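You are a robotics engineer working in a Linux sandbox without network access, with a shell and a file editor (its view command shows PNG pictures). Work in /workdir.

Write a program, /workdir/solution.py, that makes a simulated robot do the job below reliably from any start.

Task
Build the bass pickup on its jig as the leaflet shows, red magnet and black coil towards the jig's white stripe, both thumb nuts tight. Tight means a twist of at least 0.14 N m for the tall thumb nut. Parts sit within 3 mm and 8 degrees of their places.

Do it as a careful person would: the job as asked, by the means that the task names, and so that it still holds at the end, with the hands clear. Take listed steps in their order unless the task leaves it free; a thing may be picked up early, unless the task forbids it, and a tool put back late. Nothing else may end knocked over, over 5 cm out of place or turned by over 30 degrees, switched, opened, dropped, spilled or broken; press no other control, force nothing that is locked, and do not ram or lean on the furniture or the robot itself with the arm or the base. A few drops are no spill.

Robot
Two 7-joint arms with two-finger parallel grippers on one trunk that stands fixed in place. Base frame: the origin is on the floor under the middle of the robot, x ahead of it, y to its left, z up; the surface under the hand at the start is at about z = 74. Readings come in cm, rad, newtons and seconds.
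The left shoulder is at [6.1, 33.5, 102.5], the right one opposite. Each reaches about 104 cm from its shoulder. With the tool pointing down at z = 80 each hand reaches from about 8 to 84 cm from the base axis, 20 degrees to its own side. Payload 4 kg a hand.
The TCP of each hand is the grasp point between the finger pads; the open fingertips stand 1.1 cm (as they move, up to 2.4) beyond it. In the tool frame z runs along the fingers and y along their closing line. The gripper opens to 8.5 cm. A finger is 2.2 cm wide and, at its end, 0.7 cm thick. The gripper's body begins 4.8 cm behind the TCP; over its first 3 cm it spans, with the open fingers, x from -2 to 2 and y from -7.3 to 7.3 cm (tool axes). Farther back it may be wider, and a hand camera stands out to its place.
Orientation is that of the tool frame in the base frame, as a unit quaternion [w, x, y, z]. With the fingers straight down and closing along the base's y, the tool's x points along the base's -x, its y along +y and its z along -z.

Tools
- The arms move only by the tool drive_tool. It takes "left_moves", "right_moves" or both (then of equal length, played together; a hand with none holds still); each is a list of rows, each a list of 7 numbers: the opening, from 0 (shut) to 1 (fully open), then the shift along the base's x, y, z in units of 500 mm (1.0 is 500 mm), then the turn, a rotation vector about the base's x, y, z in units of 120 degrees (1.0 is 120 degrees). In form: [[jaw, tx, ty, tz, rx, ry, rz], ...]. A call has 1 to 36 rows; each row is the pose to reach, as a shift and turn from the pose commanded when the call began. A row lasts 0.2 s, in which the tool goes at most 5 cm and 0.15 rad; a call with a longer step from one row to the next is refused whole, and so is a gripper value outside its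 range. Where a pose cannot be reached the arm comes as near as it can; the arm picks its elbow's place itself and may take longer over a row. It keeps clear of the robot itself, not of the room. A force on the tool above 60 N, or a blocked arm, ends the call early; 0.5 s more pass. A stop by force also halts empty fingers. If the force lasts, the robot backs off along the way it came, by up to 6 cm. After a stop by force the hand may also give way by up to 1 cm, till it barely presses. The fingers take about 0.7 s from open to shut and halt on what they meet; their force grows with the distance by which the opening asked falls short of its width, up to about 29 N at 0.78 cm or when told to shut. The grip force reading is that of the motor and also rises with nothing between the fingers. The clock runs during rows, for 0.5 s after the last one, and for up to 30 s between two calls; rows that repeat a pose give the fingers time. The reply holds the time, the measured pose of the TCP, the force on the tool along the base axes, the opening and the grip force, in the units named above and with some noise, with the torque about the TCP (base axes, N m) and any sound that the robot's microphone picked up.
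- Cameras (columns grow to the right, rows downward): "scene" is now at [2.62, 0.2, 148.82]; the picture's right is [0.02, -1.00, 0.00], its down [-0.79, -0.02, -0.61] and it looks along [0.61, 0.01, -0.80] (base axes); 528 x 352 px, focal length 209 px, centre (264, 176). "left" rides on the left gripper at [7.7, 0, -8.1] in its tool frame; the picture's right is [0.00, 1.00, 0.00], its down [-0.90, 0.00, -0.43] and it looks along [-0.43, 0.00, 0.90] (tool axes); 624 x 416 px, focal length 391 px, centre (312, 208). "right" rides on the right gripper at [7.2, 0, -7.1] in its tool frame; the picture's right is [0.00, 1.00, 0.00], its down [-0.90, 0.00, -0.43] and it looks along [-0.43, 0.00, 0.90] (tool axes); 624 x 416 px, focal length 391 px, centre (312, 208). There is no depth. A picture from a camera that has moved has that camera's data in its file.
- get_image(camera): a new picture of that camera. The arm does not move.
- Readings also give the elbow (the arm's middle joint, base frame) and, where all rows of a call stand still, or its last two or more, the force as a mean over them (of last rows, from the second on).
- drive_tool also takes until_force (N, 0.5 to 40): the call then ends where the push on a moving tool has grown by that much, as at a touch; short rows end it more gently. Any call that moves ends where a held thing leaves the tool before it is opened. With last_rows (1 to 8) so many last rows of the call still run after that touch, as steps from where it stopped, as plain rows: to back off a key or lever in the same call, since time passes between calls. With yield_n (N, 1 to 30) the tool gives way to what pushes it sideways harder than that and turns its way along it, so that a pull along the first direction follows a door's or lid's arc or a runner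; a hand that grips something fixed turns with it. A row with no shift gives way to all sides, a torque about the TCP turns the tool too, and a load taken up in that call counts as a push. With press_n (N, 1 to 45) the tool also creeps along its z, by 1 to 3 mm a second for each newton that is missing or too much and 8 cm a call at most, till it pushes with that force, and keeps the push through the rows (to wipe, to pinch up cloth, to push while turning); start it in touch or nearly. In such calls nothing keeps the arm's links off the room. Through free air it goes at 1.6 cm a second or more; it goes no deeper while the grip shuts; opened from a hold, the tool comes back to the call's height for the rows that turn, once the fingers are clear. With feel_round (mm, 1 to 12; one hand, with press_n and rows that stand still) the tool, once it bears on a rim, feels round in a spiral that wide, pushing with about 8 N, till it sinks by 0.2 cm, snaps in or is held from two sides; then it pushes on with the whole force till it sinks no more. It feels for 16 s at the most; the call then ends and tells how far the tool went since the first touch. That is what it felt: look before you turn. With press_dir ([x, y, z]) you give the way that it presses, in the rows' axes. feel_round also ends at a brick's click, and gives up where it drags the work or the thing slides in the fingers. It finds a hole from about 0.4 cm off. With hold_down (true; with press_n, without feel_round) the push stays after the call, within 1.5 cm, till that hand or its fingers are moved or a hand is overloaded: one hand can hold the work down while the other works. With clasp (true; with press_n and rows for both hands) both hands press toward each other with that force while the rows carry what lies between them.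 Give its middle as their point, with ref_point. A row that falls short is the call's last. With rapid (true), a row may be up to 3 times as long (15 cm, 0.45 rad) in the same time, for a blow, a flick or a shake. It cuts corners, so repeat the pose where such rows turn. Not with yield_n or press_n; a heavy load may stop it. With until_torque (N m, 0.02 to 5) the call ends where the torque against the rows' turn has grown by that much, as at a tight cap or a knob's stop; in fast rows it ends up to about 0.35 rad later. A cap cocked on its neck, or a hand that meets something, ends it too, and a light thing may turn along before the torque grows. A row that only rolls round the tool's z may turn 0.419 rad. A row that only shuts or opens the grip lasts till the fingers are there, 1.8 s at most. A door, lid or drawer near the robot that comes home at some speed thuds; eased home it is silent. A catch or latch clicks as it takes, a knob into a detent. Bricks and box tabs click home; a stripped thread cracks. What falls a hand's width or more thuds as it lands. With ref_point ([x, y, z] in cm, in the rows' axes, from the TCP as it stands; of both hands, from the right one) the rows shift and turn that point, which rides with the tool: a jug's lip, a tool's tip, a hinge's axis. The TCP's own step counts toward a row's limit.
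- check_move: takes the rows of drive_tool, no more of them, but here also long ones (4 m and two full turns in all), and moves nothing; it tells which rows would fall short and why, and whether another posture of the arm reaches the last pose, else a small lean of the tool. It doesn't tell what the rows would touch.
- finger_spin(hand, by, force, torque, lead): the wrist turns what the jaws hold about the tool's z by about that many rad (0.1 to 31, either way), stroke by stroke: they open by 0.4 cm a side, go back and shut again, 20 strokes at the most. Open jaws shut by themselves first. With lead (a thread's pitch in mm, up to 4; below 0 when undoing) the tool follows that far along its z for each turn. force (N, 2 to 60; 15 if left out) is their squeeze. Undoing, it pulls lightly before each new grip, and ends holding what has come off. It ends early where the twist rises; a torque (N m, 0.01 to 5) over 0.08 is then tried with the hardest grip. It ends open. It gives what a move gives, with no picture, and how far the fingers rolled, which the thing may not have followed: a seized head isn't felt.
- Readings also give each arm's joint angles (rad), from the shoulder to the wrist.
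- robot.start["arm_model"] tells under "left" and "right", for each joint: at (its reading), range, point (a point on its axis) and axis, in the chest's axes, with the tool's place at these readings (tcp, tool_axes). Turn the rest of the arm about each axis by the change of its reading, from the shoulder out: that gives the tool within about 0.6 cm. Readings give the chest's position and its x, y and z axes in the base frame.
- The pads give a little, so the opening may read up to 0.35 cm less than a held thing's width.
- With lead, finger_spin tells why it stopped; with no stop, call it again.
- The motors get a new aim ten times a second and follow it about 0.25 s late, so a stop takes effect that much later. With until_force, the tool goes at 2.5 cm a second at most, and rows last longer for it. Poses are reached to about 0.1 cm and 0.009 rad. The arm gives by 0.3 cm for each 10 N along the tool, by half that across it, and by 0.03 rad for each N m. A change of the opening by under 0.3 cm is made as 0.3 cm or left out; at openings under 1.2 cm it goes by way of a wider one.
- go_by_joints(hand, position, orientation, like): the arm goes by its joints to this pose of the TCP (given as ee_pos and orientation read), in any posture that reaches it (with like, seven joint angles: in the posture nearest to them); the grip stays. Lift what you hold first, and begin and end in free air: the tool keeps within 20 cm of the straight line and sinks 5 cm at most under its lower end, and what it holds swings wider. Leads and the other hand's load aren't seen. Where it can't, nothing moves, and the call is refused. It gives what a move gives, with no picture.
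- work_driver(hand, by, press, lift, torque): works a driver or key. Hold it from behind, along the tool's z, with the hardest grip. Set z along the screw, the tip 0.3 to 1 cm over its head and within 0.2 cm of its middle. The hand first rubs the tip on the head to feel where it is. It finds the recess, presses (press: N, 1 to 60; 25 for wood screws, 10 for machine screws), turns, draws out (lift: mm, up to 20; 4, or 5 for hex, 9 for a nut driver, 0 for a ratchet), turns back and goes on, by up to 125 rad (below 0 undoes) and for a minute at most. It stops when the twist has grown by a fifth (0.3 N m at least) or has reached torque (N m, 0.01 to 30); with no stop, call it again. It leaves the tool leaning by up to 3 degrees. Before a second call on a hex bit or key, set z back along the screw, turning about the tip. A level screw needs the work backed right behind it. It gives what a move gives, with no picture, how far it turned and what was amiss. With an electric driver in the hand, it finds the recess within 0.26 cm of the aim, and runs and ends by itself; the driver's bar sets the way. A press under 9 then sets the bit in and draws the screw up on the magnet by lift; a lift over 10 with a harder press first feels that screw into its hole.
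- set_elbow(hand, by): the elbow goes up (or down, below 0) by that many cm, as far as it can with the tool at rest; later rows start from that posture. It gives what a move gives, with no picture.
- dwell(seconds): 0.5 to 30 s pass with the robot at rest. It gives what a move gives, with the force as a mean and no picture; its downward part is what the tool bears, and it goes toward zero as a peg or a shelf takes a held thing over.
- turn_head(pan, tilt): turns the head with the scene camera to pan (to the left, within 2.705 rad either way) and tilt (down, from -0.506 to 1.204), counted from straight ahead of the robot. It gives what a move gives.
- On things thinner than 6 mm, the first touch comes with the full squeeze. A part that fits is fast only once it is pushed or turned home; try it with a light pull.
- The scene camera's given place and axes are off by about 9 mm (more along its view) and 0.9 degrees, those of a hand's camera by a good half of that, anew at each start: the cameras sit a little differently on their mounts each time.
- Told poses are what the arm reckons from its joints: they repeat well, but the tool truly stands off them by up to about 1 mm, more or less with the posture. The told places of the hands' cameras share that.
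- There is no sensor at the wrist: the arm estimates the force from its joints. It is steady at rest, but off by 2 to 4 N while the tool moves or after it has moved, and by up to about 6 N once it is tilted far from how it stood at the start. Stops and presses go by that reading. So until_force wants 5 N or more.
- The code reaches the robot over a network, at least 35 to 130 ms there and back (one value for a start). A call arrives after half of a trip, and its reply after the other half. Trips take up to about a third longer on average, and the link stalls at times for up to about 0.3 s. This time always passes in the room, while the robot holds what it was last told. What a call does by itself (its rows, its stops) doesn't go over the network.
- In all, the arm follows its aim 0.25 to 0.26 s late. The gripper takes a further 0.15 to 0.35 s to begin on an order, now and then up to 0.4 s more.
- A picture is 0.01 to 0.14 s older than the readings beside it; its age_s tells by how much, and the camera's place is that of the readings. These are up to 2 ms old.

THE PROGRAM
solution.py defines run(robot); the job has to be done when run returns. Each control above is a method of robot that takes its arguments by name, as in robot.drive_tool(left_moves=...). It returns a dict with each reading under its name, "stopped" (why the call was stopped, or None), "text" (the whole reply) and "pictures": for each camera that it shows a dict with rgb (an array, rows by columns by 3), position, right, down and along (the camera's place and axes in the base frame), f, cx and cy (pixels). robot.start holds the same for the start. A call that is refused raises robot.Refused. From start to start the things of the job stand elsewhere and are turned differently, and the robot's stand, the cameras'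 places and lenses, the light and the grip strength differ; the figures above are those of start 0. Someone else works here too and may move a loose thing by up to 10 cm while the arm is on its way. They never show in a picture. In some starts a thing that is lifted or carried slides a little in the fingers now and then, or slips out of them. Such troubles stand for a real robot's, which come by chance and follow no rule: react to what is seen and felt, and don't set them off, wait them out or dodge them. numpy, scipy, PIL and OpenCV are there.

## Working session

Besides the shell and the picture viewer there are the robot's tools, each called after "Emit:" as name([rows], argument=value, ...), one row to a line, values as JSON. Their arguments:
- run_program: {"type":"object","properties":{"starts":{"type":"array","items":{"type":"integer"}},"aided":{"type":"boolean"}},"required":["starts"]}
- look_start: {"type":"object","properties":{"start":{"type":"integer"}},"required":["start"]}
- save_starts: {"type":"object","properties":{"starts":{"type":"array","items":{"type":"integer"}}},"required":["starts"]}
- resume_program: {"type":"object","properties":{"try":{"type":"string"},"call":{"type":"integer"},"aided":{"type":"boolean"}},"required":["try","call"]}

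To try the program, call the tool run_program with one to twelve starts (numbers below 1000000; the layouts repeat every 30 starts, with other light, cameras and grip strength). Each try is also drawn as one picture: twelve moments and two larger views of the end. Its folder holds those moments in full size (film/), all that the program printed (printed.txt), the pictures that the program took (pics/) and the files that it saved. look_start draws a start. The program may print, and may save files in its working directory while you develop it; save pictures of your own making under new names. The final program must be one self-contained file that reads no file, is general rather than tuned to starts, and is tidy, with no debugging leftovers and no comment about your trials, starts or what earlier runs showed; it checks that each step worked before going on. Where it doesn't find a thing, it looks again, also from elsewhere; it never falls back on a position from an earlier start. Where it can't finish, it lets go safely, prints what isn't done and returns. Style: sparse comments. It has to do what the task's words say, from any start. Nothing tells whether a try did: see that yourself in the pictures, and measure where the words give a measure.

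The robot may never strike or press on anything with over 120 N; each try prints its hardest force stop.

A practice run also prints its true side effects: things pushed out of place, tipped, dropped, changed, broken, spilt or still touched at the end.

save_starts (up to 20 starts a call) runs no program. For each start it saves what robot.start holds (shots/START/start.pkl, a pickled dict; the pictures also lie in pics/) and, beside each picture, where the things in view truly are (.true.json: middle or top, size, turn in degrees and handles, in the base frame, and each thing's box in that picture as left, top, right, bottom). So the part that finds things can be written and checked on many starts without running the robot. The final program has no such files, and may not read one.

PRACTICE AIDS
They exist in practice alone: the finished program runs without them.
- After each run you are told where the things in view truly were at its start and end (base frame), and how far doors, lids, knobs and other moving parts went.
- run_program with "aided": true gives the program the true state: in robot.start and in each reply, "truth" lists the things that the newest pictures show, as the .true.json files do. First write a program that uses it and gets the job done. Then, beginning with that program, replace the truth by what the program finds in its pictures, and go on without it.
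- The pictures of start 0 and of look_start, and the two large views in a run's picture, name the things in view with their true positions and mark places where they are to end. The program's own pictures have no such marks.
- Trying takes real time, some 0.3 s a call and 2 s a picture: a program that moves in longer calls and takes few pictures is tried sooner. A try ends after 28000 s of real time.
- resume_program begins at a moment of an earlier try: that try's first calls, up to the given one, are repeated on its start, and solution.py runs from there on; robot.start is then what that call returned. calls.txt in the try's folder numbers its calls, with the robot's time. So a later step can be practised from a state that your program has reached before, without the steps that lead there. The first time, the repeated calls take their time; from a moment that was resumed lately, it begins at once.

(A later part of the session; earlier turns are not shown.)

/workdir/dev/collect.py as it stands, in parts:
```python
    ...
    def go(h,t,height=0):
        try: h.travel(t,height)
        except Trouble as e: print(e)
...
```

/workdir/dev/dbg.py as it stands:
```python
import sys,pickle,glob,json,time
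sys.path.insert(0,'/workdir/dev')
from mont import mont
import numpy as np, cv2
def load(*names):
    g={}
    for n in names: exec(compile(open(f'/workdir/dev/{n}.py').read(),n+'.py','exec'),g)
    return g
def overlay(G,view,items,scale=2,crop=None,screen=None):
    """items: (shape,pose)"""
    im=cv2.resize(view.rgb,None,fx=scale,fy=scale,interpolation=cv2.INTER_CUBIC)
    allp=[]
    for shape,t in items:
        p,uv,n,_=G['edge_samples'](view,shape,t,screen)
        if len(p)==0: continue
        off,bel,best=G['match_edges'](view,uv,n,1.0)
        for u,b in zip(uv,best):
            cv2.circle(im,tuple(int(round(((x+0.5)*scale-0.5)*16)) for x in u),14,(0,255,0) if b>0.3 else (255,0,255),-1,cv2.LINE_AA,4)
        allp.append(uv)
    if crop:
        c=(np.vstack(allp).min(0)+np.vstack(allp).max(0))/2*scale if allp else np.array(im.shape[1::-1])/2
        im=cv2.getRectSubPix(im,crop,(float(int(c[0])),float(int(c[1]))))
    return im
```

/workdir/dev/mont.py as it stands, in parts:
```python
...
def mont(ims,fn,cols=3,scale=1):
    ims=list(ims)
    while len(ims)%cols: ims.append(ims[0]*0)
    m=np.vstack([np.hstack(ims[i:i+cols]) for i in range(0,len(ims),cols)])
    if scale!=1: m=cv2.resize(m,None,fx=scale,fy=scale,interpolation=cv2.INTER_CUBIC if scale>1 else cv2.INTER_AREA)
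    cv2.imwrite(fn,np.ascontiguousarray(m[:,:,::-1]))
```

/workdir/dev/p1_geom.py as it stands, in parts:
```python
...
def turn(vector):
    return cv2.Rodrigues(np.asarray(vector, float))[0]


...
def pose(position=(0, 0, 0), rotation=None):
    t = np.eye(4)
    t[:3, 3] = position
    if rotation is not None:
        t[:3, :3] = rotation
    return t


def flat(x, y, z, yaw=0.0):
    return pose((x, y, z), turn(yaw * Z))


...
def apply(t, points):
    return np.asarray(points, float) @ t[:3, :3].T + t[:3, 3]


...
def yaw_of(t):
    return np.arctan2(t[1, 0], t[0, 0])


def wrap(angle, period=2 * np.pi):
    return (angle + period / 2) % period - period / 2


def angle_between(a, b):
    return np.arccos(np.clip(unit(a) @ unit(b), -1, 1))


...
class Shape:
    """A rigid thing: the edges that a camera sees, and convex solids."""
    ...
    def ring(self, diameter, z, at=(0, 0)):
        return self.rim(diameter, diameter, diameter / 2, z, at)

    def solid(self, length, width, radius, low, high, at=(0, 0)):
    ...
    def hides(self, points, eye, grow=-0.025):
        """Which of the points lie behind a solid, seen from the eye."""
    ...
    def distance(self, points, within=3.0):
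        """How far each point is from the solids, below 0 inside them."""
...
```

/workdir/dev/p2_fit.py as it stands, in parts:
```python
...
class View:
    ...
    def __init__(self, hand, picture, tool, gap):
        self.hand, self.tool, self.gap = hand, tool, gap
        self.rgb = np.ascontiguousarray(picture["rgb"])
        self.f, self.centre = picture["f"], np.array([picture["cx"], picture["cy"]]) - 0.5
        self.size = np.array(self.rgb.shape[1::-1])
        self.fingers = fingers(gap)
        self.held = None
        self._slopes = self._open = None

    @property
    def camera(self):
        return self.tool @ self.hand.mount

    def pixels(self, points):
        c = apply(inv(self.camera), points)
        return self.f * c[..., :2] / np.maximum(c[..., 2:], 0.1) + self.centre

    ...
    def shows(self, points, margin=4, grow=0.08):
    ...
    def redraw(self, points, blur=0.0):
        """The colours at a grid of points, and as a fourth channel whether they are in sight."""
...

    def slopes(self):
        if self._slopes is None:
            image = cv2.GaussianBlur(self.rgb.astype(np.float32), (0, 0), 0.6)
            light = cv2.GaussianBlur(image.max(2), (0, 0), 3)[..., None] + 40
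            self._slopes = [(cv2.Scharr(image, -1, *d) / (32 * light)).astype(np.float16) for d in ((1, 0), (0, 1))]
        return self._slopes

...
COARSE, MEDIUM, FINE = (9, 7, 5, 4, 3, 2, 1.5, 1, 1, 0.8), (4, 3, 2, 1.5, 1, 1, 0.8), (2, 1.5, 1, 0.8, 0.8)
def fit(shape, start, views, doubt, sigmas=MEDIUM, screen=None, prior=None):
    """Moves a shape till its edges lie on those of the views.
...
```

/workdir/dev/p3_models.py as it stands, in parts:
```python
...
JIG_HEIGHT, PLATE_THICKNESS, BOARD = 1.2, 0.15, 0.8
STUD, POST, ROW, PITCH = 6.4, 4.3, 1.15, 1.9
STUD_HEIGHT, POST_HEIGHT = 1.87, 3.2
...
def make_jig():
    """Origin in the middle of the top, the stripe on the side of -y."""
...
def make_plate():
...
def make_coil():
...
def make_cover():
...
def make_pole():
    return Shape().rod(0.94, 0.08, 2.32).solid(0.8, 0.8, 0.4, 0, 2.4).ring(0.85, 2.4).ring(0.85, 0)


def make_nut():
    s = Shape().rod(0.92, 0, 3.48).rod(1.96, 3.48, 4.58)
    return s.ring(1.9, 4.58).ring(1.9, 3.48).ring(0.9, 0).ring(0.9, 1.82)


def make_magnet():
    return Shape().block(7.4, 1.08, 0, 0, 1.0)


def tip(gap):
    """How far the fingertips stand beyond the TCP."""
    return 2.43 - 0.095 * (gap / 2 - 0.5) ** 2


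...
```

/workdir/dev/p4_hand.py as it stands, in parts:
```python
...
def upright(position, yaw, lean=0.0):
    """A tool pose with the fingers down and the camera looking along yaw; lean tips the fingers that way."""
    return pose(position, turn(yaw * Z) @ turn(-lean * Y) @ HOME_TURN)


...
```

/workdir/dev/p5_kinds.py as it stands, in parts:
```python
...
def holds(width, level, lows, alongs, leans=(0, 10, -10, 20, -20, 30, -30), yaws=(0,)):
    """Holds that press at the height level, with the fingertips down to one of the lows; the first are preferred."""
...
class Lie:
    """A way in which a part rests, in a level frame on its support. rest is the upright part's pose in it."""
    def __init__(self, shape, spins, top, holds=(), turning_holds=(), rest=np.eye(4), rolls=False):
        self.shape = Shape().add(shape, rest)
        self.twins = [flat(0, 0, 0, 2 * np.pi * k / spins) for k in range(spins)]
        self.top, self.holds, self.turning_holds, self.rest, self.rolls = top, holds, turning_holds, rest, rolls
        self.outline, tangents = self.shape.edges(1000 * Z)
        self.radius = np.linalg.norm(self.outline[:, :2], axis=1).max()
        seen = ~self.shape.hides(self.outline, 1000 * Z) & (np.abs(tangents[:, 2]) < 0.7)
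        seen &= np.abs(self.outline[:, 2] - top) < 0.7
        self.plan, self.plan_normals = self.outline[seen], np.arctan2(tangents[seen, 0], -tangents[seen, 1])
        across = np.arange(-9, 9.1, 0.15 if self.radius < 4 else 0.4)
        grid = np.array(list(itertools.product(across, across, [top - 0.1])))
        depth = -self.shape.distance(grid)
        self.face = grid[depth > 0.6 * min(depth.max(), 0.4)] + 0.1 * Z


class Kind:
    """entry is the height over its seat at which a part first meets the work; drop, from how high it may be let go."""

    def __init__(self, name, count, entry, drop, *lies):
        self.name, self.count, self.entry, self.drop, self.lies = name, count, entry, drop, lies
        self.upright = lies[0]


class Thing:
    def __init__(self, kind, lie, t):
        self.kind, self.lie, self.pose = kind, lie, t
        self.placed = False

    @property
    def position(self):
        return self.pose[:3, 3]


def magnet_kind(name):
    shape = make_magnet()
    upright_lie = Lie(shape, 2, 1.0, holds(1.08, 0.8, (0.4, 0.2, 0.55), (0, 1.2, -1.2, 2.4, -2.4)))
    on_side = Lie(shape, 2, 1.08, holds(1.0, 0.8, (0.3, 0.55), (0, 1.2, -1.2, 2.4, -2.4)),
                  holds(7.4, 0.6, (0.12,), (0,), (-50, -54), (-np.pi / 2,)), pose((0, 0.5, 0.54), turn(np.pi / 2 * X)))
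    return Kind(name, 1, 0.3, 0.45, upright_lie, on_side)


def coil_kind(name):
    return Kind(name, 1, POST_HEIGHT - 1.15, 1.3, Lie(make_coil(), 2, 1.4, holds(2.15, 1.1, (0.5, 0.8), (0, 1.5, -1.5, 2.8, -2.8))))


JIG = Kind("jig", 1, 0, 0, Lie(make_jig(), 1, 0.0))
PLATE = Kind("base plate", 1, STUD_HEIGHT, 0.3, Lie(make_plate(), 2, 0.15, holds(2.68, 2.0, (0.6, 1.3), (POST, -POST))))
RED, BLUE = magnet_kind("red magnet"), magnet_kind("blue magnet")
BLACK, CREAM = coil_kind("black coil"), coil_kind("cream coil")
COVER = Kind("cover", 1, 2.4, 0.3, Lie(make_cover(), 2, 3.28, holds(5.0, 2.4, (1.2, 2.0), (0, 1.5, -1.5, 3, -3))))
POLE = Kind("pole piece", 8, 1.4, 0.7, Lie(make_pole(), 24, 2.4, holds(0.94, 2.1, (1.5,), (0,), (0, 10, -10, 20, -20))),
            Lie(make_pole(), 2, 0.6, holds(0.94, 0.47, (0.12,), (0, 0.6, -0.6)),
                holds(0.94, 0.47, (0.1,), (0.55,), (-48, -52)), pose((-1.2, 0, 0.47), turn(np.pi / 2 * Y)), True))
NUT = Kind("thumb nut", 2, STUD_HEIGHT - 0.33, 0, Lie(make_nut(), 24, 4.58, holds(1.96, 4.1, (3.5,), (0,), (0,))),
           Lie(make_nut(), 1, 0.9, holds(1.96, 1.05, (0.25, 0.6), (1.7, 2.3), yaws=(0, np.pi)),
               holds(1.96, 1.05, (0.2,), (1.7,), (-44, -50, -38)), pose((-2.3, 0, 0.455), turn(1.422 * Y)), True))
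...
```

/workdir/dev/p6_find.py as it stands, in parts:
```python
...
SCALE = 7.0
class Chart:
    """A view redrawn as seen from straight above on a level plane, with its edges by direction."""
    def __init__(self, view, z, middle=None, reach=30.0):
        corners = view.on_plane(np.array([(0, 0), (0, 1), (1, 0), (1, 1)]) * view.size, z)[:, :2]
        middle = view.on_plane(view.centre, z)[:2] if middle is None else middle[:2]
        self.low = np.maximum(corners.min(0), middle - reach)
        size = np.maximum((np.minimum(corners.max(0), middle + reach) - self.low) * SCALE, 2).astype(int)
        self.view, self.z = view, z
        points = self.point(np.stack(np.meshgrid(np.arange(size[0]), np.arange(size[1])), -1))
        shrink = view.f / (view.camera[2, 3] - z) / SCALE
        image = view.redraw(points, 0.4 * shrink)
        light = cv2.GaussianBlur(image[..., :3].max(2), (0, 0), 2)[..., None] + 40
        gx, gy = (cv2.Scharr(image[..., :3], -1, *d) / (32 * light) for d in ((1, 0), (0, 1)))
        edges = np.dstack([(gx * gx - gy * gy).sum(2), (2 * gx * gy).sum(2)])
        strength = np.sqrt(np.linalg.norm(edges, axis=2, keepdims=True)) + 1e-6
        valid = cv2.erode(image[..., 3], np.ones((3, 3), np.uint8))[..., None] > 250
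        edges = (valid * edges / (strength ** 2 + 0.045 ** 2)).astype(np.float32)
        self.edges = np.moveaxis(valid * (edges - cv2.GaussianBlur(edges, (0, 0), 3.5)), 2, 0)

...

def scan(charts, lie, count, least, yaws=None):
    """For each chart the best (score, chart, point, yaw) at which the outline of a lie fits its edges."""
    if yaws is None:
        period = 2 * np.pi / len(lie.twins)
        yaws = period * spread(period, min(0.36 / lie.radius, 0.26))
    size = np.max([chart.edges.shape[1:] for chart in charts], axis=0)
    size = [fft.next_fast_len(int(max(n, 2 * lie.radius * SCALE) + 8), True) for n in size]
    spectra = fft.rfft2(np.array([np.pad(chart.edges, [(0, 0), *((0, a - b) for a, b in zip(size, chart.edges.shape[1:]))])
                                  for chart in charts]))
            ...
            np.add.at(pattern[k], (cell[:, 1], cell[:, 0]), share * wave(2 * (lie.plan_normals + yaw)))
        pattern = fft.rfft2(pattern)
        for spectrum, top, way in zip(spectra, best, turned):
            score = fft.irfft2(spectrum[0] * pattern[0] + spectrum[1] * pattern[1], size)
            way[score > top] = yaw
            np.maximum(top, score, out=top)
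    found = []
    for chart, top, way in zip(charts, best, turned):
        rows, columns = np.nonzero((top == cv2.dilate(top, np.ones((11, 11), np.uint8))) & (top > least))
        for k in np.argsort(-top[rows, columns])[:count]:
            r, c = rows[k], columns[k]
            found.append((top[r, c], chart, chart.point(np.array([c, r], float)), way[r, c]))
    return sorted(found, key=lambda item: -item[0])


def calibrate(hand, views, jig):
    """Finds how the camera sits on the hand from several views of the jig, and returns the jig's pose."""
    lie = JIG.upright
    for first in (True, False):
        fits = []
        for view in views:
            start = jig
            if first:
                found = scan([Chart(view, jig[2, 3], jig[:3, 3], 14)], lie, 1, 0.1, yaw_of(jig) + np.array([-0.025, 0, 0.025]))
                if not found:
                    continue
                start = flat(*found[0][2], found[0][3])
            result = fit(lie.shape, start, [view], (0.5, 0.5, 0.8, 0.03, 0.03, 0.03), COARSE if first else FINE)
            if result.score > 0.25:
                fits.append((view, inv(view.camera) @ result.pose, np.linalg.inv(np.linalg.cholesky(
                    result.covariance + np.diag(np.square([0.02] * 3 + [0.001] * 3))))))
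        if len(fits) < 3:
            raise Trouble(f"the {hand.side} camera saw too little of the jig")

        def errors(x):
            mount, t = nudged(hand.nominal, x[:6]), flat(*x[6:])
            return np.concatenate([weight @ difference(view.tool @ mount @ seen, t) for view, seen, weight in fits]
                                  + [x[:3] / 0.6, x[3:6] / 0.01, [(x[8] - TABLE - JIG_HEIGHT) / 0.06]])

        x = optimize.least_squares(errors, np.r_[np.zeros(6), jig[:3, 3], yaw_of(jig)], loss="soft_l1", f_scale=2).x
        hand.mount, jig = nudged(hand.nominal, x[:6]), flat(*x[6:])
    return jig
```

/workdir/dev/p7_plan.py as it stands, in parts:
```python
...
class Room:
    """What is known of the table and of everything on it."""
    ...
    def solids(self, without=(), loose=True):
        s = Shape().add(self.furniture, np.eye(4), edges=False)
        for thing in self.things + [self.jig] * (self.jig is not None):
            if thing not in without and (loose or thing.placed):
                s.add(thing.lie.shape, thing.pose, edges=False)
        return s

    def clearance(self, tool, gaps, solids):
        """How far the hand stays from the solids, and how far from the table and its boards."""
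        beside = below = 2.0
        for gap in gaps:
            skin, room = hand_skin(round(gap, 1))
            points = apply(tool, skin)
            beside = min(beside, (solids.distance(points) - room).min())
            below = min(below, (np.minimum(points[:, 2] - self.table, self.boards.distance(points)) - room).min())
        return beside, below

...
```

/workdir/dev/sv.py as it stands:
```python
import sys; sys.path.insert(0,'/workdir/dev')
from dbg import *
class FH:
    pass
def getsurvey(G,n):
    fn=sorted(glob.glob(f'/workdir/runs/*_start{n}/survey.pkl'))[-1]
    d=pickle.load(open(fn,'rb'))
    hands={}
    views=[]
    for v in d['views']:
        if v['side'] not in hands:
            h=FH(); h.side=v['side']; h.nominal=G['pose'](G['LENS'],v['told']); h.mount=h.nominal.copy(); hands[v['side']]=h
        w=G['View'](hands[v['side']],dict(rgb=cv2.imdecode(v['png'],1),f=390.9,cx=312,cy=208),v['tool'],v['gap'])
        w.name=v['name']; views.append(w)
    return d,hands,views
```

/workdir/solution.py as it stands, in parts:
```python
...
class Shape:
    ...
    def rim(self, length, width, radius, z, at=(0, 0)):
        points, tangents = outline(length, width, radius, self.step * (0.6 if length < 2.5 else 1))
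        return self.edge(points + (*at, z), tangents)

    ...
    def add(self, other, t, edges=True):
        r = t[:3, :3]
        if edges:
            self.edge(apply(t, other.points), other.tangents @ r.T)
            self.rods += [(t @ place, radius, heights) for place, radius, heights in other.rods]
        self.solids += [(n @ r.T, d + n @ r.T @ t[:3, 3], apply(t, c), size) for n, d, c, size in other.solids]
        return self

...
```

View /tmp/c.png

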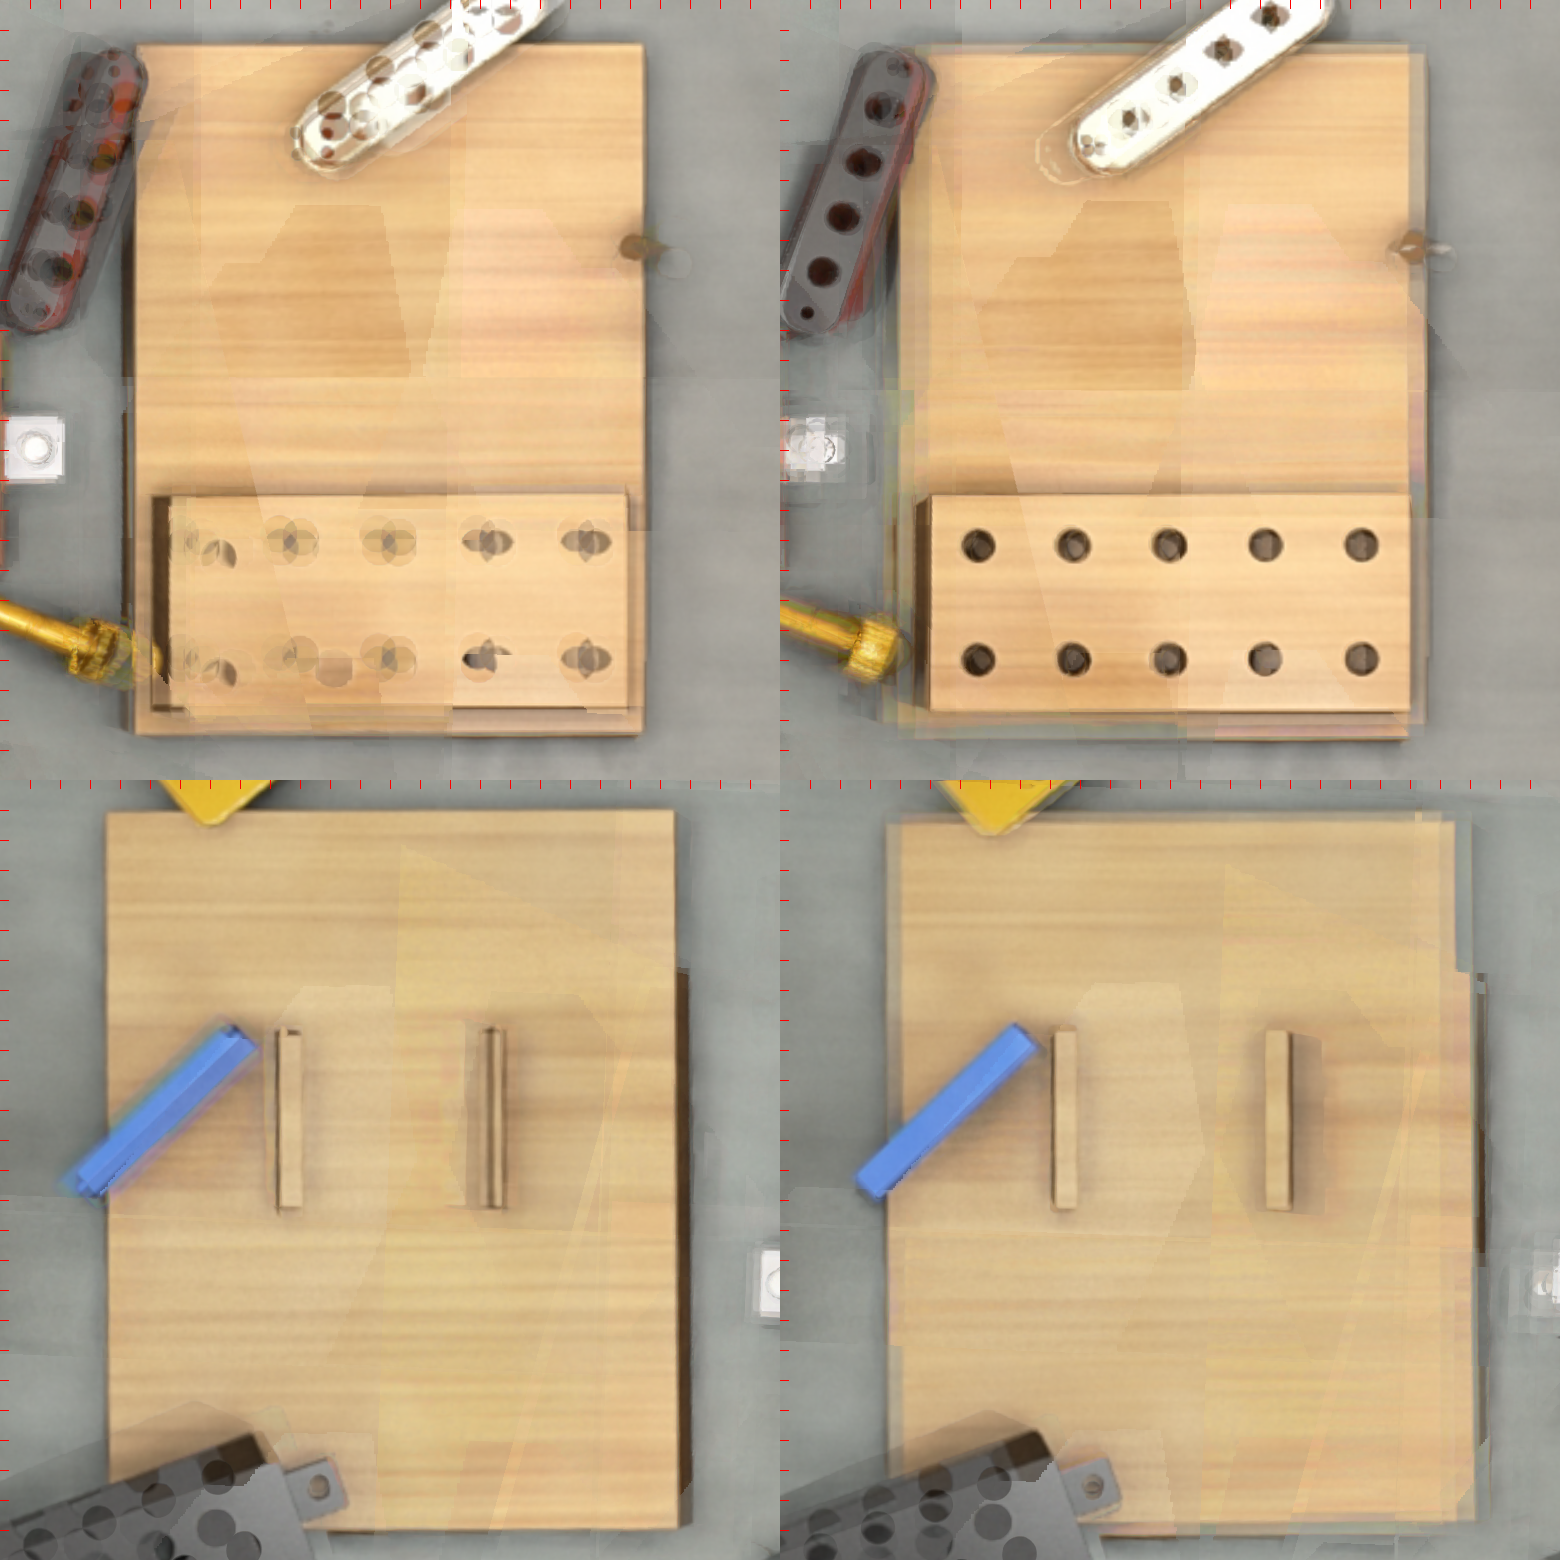

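```bash
cd /workdir; python3 - <<'E'
s=open('dev/p3_models.py').read()
s=s.replace('''def tip(gap):''','''def make_pole_board():
    s = Shape(0.6).solid(17, 23, 0, 0, BOARD).rim(17, 23, 0, BOARD)
    s.solid(16, 7.2, 0, BOARD, 1.7, (0, -7.1)).rim(16, 7.2, 0, 1.7, (0, -7.1))
    for k, y in itertools.product(range(-2, 3), (-5.2, -9.0)):
        s.ring(1.1, 1.7, (3.2 * k, y))
    return s


def make_cover_board():
    s = Shape(0.6).solid(19, 24, 0, 0, BOARD).rim(19, 24, 0, BOARD)
    for x in (-3.55, 3.55):
        s.solid(0.8, 6, 0, BOARD, 1.5, (x, 1.65)).rim(0.8, 6, 0, 1.5, (x, 1.65))
    return s


def tip(gap):''')
open('dev/p3_models.py','w').write(s)

s=open('dev/p5_kinds.py').read()
a=s.index('class Kind:')
s=s[:a]+'''class Kind:
    """entry is the height over its seat at which a part first meets the work; drop, from how high it may be let go.

    colour tests the brightness, redness and yellowness of its face against those of the table.
    """

    def __init__(self, name, colour, lies, count=1, entry=0.0, drop=0.0):
        self.name, self.colour, self.lies, self.upright = name, colour, lies, lies[0]
        self.count, self.entry, self.drop = count, entry, drop


class Thing:
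    def __init__(self, kind, lie, t, score=1.0):
        self.kind, self.lie, self.pose, self.score = kind, lie, t, score
        self.placed = False

    @property
    def position(self):
        return self.pose[:3, 3]

    @property
    def outline(self):
        return apply(self.pose, self.lie.outline)


def wooden(light, red, yellow):
    return (red > 0.06) & (red < 0.34) & (yellow > 0.1) & (yellow < 0.5)


def brassy(light, red, yellow):
    return (yellow > 0.45) & (red < 0.5)


def neutral(red, yellow):
    return (np.abs(red) < 0.16) & (np.abs(yellow) < 0.16)


def dark(light, red, yellow):
    return neutral(red, yellow) & (light < 1.3)


ALONG = (0, 1.2, -1.2, 2.4, -2.4)
MAGNET_LIES = [Lie(make_magnet(), 2, 1.0, holds(1.08, 0.8, (0.4, 0.2, 0.55), ALONG)),
               Lie(make_magnet(), 2, 1.08, holds(1.0, 0.8, (0.3, 0.55), ALONG),
                   holds(7.4, 0.6, (0.12,), (0,), (-50, -54), (-np.pi / 2,)), pose((0, 0.5, 0.54), turn(np.pi / 2 * X)))]
COIL_LIES = [Lie(make_coil(), 2, 1.4, holds(2.15, 1.1, (0.5, 0.8), ALONG))]
POLE_LIES = [Lie(make_pole(), 24, 2.4, holds(0.94, 2.1, (1.5,), (0,), (0, 10, -10, 20, -20))),
             Lie(make_pole(), 2, 0.6, holds(0.94, 0.47, (0.12,), (0, 0.6, -0.6)),
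                 holds(0.94, 0.47, (0.1,), (0.55,), (-48, -52)), pose((-1.2, 0, 0.47), turn(np.pi / 2 * Y)), True)]
NUT_LIES = [Lie(make_nut(), 24, 4.58, holds(1.96, 4.1, (3.5,), (0,), (0,))),
            Lie(make_nut(), 1, 0.9, holds(1.96, 1.05, (0.25, 0.6), (1.7, 2.3), yaws=(0, np.pi)),
                holds(1.96, 1.05, (0.2,), (1.7,), (-44, -50, -38)), pose((-2.3, 0, 0.455), turn(1.422 * Y)), True)]

JIG = Kind("jig", lambda light, red, yellow: red > 0.12, [Lie(make_jig(), 1, 0.0)])
BOARDS = [Kind("board", wooden, [Lie(make(), 1, 1.1)]) for make in (make_pole_board, make_cover_board)]
PLATE = Kind("base plate", lambda light, red, yellow: brassy(light, red, yellow) | (light > 1.4),
             [Lie(make_plate(), 2, 0.15, holds(2.68, 2.0, (0.6, 1.3), (POST, -POST)))], entry=STUD_HEIGHT, drop=0.3)
RED = Kind("red magnet", lambda light, red, yellow: (red > 0.47) & (yellow < 0.25), MAGNET_LIES, entry=0.3, drop=0.45)
BLUE = Kind("blue magnet", lambda light, red, yellow: (red < -0.12) & (yellow < -0.2), MAGNET_LIES, entry=0.3, drop=0.45)
BLACK = Kind("black coil", dark, COIL_LIES, entry=POST_HEIGHT - 1.15, drop=1.3)
CREAM = Kind("cream coil", lambda light, red, yellow: (light > 1.3) & (yellow < 0.35), COIL_LIES, entry=BLACK.entry, drop=1.3)
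POLE = Kind("pole piece", lambda light, red, yellow: neutral(red, yellow) & (light > 0.85), POLE_LIES, 8, 1.4, 0.7)
COVER = Kind("cover", dark, [Lie(make_cover(), 2, 3.28, holds(5.0, 2.4, (1.2, 2.0), ALONG))], entry=2.4, drop=0.3)
NUT = Kind("thumb nut", brassy, NUT_LIES, 2, STUD_HEIGHT - 0.33)
PARTS = (PLATE, COVER, BLACK, CREAM, RED, BLUE, NUT, POLE)
'''
s=s.replace("grid = np.array(list(itertools.product(across, across, [top - 0.1])))","grid = np.stack(np.meshgrid(across, across, [top - 0.1]), -1).reshape(-1, 3)")
s=s.replace("self.face = grid[depth > 0.6 * min(depth.max(), 0.4)] + 0.1 * Z","self.face = grid[depth > 0.6 * min(depth.max(), 0.4)] + 0.1 * Z")
open('dev/p5_kinds.py','w').write(s)

s=open('dev/p2_fit.py').read()
s=s.replace('''        self._slopes = self._open = None
''','''        self._slopes = self._open = None
        sample = self.rgb[:300:4, ::4].reshape(-1, 3) + 1.0
        sample = sample[(np.abs(np.log(sample[:, 0] / sample[:, 2] * hand.grey[2] / hand.grey[0])) < 0.14)
                        & (sample[:, 1] > 50) & (sample[:, 1] < 205)]
        self.light = np.median(sample[:, 1]) if len(sample) > 500 else hand.grey[1]
''')
s=s.replace('''    def slopes(self):''','''    def tones(self, rgb):
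        """Brightness, redness and yellowness against the table."""
        level = np.log((rgb[..., :3] + 3) / (self.hand.grey + 3))
        return rgb[..., 1] / self.light, level[..., 0] - level[..., 1], level[..., 1] - level[..., 2]

    def slopes(self):''')
s=s.replace('''        sample = self.rgb[:300:4, ::4].reshape(-1, 3) + 1.0
        sample = sample[(np.abs(np.log(sample[:, 0] / sample[:, 2] * hand.grey[2] / hand.grey[0])) < 0.14)
                        & (sample[:, 1] > 50) & (sample[:, 1] < 205)]
        self.light = np.median(sample[:, 1]) if len(sample) > 500 else hand.grey[1]
''','''        sample = self.rgb[:300:4, ::4].reshape(-1, 3) + 1.0
        self.greys = sample[(np.abs(np.log(sample[:, 0] / sample[:, 2])) < 0.26) & (np.abs(sample[:, 1] - 125) < 80)]
        self.light = np.median(self.greys[:, 1]) if len(self.greys) > 500 else 150.0
''')
open('dev/p2_fit.py','w').write(s)

s=open('dev/p6_find.py').read()
s=s.replace('''        light = cv2.GaussianBlur(image[..., :3]''','''        self.tones = view.tones(image)
        light = cv2.GaussianBlur(image[..., :3]''')
s=s.replace('def scan(charts, lie, count, least, yaws=None):','def scan(charts, lie, count, least, colour=None, yaws=None):')
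s=s.replace('''        rows, columns = np.nonzero((top ==''','''        if colour is not None:
            share = cv2.GaussianBlur(colour(*chart.tones).astype(np.float32), (0, 0), SCALE * min(0.15 * lie.radius, 0.3))
            top = top[:share.shape[0], :share.shape[1]] * (share > 0.4)
        rows, columns = np.nonzero((top ==''')
s=s.replace("lie, 1, 0.1, yaw_of(jig)","lie, 1, 0.1, yaws=yaw_of(jig)")
s=s.replace('''def calibrate(''','''def colour_share(thing, views, screen=None):
    """How much of a thing's face has the colour of its kind."""
    face, shares = apply(thing.pose, thing.lie.face), []
    for view in views:
        seen = view.shows(face)
        if screen is not None:
            seen &= ~screen.hides(face, view.camera[:3, 3], 0.03)
        if seen.mean() > 0.25:
            u, v = view.pixels(face[seen]).round().astype(int).T
            shares.append(thing.kind.colour(*view.tones(view.rgb[v, u].astype(float))).mean())
    return np.mean(shares) if shares else 0.0


def turned_doubt(rotation, shifts, turns):
    """The covariance of a pose from standard deviations along the axes of a rotation."""
    axes = np.kron(np.eye(2), rotation[:3, :3])
    return axes @ np.diag(np.square([*shifts, *turns])) @ axes.T


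def calibrate(''')
open('dev/p6_find.py','w').write(s)

s=open('dev/p7_plan.py').read()
s=s.replace('''    def clearance(''','''    def support(self, point):
        """The height of whatever fixed thing lies under a point."""
        heights = self.table + np.arange(0.05, 6, 0.05)
        column = np.array([(*point[:2], z - 0.025) for z in heights])
        fixed = Shape().add(self.boards, np.eye(4), edges=False)
        if self.jig is not None:
            fixed.add(self.jig.lie.shape, self.jig.pose, edges=False)
        return heights[fixed.distance(column) < 0].max(initial=self.table)

    def refine(self, thing, views, sigmas=MEDIUM):
        """Fits a loose thing to the views; one that rests level is put on its support exactly."""
        lie, screen = thing.lie, self.solids([thing])
        views = [view for view in views if view.shows(thing.outline).mean() > 0.35]
        stands = len(lie.twins) > 2
        turns = (0.003, 0.003, 0.003) if stands else (0.003 if lie.rolls else 0.15, 0.15, 0.1)
        result = fit(lie.shape, thing.pose, views, turned_doubt(thing.pose, (0.5, 0.5, 0.6), turns), sigmas, screen)
        t = result.pose
        around = [self.support(t[:3, 3] + 0.3 * way) for way in (0 * X, X, -X, Y, -Y)]
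        level = min(around, key=lambda z: abs(z - t[2, 3]))
        if abs(t[2, 3] - level) < 0.3 and angle_between(t[:3, 2], Z) < 0.15:
            doubt = (0.3, 0.3, 0.03, 0.002, 0.002, turns[2])
            resting = fit(lie.shape, flat(*t[:2, 3], level, yaw_of(t)), views, doubt, FINE, screen)
            if resting.score > result.score - 0.03:
                result = resting
        thing.pose, thing.score = result.pose, result.score * min(1.0, result.seen / 1.2)
        return thing

    def crowded(self, thing):
        """Whether a thing would take up the room of another, or lie sunk in the table."""
        points = np.vstack([thing.outline, apply(thing.pose, thing.lie.face - 0.2 * Z)])
        inside = np.minimum(self.solids([thing]).distance(points), self.boards.distance(points))
        return (np.minimum(inside, points[:, 2] - self.table) < -0.2).mean() > 0.12

    def candidates(self, kind, views, near=None, reach=30.0):
        """Things of a kind that the views show and that are not known yet, the surest first."""
        found = []
        for lie in kind.lies:
            charts = [Chart(view, self.table + 0.3 + lie.top, near, reach) for view in views]
            tried = []
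            for _, chart, point, yaw in scan(charts, lie, 2 + 2 * kind.count, 0.2, kind.colour)[:8 + 8 * kind.count]:
                if any(np.linalg.norm(point - other) < 0.6 and abs(wrap(yaw - way, 2 * np.pi / len(lie.twins))) < 0.3
                       for other, way in tried):
                    continue
                tried.append((point, yaw))
                eye, z = chart.view.camera[:3, 3], self.support(point)
                point = eye + (point - eye) * (z + lie.top - eye[2]) / (point[2] - eye[2])
                thing = Thing(kind, lie, flat(*point[:2], z, yaw))
                if self.solids().distance(point[None] - 0.1 * Z)[0] < -0.05:
                    continue
                self.refine(thing, views, COARSE if lie.radius > 3 else MEDIUM)
                thing.share = colour_share(thing, views)
                if thing.share > 0.35 and not self.crowded(thing):
                    found.append(thing)
        return sorted(found, key=lambda thing: -thing.score)

    def clearance(''')
open('dev/p7_plan.py','w').write(s)
s=open('dev/sv.py').read()
s=s.replace("    return d,hands,views","    for h in hands.values(): h.grey=np.median(np.vstack([v.greys for v in views if v.hand is h]),0)\n    return d,hands,views")
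open('dev/sv.py','w').write(s)
E
cat > /tmp/a.py <<'E'
import sys; sys.path.insert(0,'/workdir/dev')
from sv import *
G=load('p1_geom','p2_fit','p3_models','p4_hand','p5_kinds','p6_find','p7_plan'); globals().update({k:v for k,v in G.items() if not k.startswith('__')})
np.set_printoptions(precision=2,suppress=True,linewidth=170)
cal=pickle.load(open('/tmp/cal.pkl','rb'))
for n in map(int,sys.argv[1:]):
    d,hands,views=getsurvey(G,n)
    for s,h in hands.items(): h.mount=cal[n,s]
    views=[v for v in views if v.name=='survey']
    room=Room(); room.jig=Thing(JIG,JIG.upright,cal[n,'jig']); room.jig.placed=True
    t0=time.time()
    charts=[Chart(v,75.1) for v in views]
    for b in BOARDS:
        c=scan(charts,b.upright,1,0.1,b.colour)
        r=[fit(b.upright.shape,flat(*p[:2],74,y),views,(.5,.5,.05,.001,.001,.05),COARSE) for _,_,p,y in c[:3]]
        best=max(r,key=lambda f:f.score); room.boards.add(b.upright.shape,best.pose)
        print('  board',best.pose[:3,3],round(np.degrees(yaw_of(best.pose))),np.array([f.score for f in r]),end='')
    print(' START',n,'t%.1f'%(time.time()-t0))
    for k in PARTS:
        t0=time.time()
        c=room.candidates(k,views)
        key=k.name.split()[0] if k not in (PLATE,) else 'plate'
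        tr=[t for t in d['truth'] if key in t['name'] and 'board' not in t['name'] and 'cage' not in t['name'] and 'shirt' not in t['name']]
        s=''; got=0; extra=0
        for th in c:
            if room.crowded(th): continue
            up=th.pose@th.lie.rest; o=k.upright.outline; ctr=apply(up,(o.min(0)+o.max(0))/2*(0,0,1))
            if k is PLATE: ctr=apply(up,(0,0,1.6))
            e=min(np.linalg.norm(ctr-t['centre']) for t in tr)
            if got<k.count: got+=1; room.things.append(th)
            else:
                extra+=1
                if extra>2: continue
                s+=' |'*(extra==1)
            s+=' %s%.2f/%.1f(%s)'%('' if th.lie is k.upright else 'L',th.score,th.share,'%.2f'%e if e<1 else 'X %.0f,%.0f'%tuple(ctr[:2]))
        print('   %-11s t%.1f'%(k.name,time.time()-t0),s)
E
python3 /tmp/a.py 0 1 > /tmp/o1 & python3 /tmp/a.py 6 9 > /tmp/o2; wait; cat /tmp/o1 /tmp/o2
```

```text
  board [ 69.7  -30.16  73.92] -90 [0.8 0.8 0.8]  board [68.72 18.33 73.92] -95 [0.61 0.61 0.25] START 0 t6.3
   base plate  t4.0  0.79/1.0(0.08) | 0.78/1.0(0.07) 0.78/1.0(0.07)
   cover       t2.0  0.69/0.9(0.09) | 0.08/0.5(X 70,-12)
   black coil  t1.5  0.75/0.8(0.05) | 0.47/0.9(X 72,-8) 0.46/0.9(X 73,-12)
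   cream coil  t1.7  0.76/0.9(0.07) | 0.52/0.8(X 79,2) 0.50/0.7(X 76,-0)
   red magnet  t1.6  0.66/1.0(0.18) | L0.58/1.0(0.16)
   blue magnet t1.8  0.77/0.9(0.12) | L0.72/1.0(0.13) L0.26/0.5(X 67,9)
   thumb nut   t5.5  L0.62/0.7(0.05) L0.58/0.5(0.04) | L0.27/0.5(X 88,-7) 0.26/0.7(X 87,-17)
   pole piece  t8.0  0.70/1.0(0.10) 0.69/1.0(0.06) 0.69/1.0(0.11) 0.68/1.0(0.10) 0.65/1.0(0.12) 0.63/1.0(0.13) L0.62/1.0(X 67,4) 0.62/1.0(0.09) | 0.59/1.0(0.02) L0.53/1.0(X 67,-16)
  board [ 62.72 -36.06  73.91] -86 [0.77 0.77 0.38]  board [56.64 11.44 73.91] -99 [0.64 0.64 0.64] START 1 t8.6
   base plate  t2.7  0.78/1.0(0.05) | 0.78/1.0(0.05) 0.78/1.0(0.05)
   cover       t2.8  0.81/1.0(0.07) | 0.36/0.7(X 46,16) 0.10/0.5(X 71,-40)
   black coil  t2.2  0.74/0.8(0.06) | 0.16/0.7(X 80,-19) 0.15/0.8(X 80,-21)
   cream coil  t1.5  0.73/0.8(0.02) | 0.46/0.6(X 69,-20) 0.36/0.5(X 69,-22)
   red magnet  t1.9  L0.70/0.8(0.13) | L0.30/0.4(X 67,20) 0.27/0.4(X 67,20)
   blue magnet t2.2  0.72/1.0(0.09) | 0.72/1.0(0.09) L0.69/1.0(0.10)
   thumb nut   t2.8  L0.54/0.5(0.03) 0.29/0.6(X 80,-27) | 0.29/0.6(X 79,-16) 0.26/0.6(X 79,-26)
   pole piece  t5.3  0.69/1.0(0.09) 0.69/1.0(0.09) 0.69/1.0(0.17) 0.67/1.0(0.07) 0.67/1.0(0.17) 0.66/1.0(0.04) 0.64/1.0(0.13) L0.63/1.0(X 57,-1) | 0.54/1.0(0.09) L0.46/0.7(X 84,-17)
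  board [ 69.47 -28.05  73.94] -91 [0.77 0.77 0.77]  board [69.7  16.23 73.91] -84 [0.54 0.54 0.54] START 6 t6.1
   base plate  t3.0  0.77/1.0(0.07) | 0.77/1.0(0.07) 0.77/1.0(0.07)
   cover       t2.2  0.69/0.9(0.05) | 0.43/0.9(X 59,24) 0.32/0.9(X 58,25)
   black coil  t1.6  0.79/0.7(0.04) | 0.55/0.7(X 78,-13) 0.54/0.7(X 74,-13)
   cream coil  t1.3  0.75/0.9(0.05)
   red magnet  t1.7  0.63/0.9(0.11) | L0.61/0.9(0.11) L0.40/0.6(X 77,23)
   blue magnet t1.8  0.70/1.0(0.08) | 0.70/1.0(0.08) L0.63/1.0(0.08)
   thumb nut   t5.2  L0.48/0.9(0.34) L0.46/0.6(0.08) | L0.24/0.7(X 76,4) 0.20/0.5(X 82,-31)
   pole piece  t6.1  0.70/1.0(0.04) 0.68/1.0(0.16) 0.66/1.0(0.08) 0.62/1.0(0.04) 0.62/1.0(0.07) 0.60/1.0(0.04) 0.55/1.0(0.08) L0.51/1.0(X 67,4) | L0.46/1.0(0.32) L0.41/1.0(X 67,-16)
  board [ 63.56 -27.49  73.98] -90 [0.77 0.77 0.26]  board [63.1  16.48 73.91] -90 [0.6 0.6 0.6] START 9 t7.9
   base plate  t2.7  0.77/1.0(0.08) | 0.77/1.0(0.08) 0.77/1.0(0.08)
   cover       t1.7  0.70/0.9(0.03) | 0.33/1.0(X 44,10) 0.12/0.5(X 75,-13)
   black coil  t1.5  0.82/0.9(0.07) | 0.53/0.9(X 48,-14) 0.40/0.7(X 85,-18)
   cream coil  t1.5  0.80/0.9(0.04) | 0.57/0.8(X 75,-12) 0.54/0.7(X 72,-13)
   red magnet  t1.6  0.73/1.0(0.04) | L0.68/1.0(0.05) L0.68/1.0(0.05)
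   blue magnet t1.6  0.74/0.8(0.02) | 0.74/0.8(0.02) L0.69/0.8(0.03)
   thumb nut   t3.6  L0.55/0.9(0.12) L0.54/0.6(0.03) | 0.25/0.7(X 84,-22) 0.23/0.7(X 84,-11)
   pole piece  t5.8  0.71/1.0(0.01) L0.71/1.0(X 62,4) 0.70/1.0(0.02) 0.63/1.0(0.06) 0.63/1.0(0.06) 0.63/1.0(0.08) 0.62/1.0(0.05) 0.59/1.0(0.08) | L0.41/0.5(X 84,-27) 0.40/0.8(X 89,-11)
```

```bash
cd /workdir; cat > /tmp/b.py <<'E'
import sys; sys.path.insert(0,'/workdir/dev')
from sv import *
G=load('p1_geom','p2_fit','p3_models','p4_hand','p5_kinds','p6_find','p7_plan'); globals().update({k:v for k,v in G.items() if not k.startswith('__')})
cal=pickle.load(open('/tmp/cal.pkl','rb'))
ims=[];ms=[]
for n in (0,1,6,9):
    d,hands,views=getsurvey(G,n)
    for s,h in hands.items(): h.mount=cal[n,s]
    views=[v for v in views if v.name=='survey']
    xs=np.arange(97,25,-0.25); ys=np.arange(52,-72,-0.25)
    g=np.dstack([*np.meshgrid(xs,ys,indexing='ij'),np.full((len(xs),len(ys)),74.)])
    st=np.array([v.redraw(g,1.0) for v in views])
    ok=st[...,3]>250
    T=[v.tones(s) for v,s in zip(views,st)]
    L=np.array([t[0] for t in T]); R=np.array([t[1] for t in T]); Yl=np.array([t[2] for t in T])
    im=np.nan_to_num(np.nanmedian(np.where(ok[...,None],st[...,:3],np.nan),0)).astype(np.uint8)
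    lo=np.where(ok,L,9).min(0)
    ims.append(im); ms.append(cv2.applyColorMap((np.clip(lo/2,0,1)*255).astype(np.uint8),cv2.COLORMAP_JET)[...,::-1])
mont(ims+ms,'/tmp/c.png',4)
E
python3 /tmp/b.py 2>&1 | grep -v -i warn
```

```text
  im=np.nan_to_num(np.nanmedian(np.where(ok[...,None],st[...,:3],np.nan),0)).astype(np.uint8)
```

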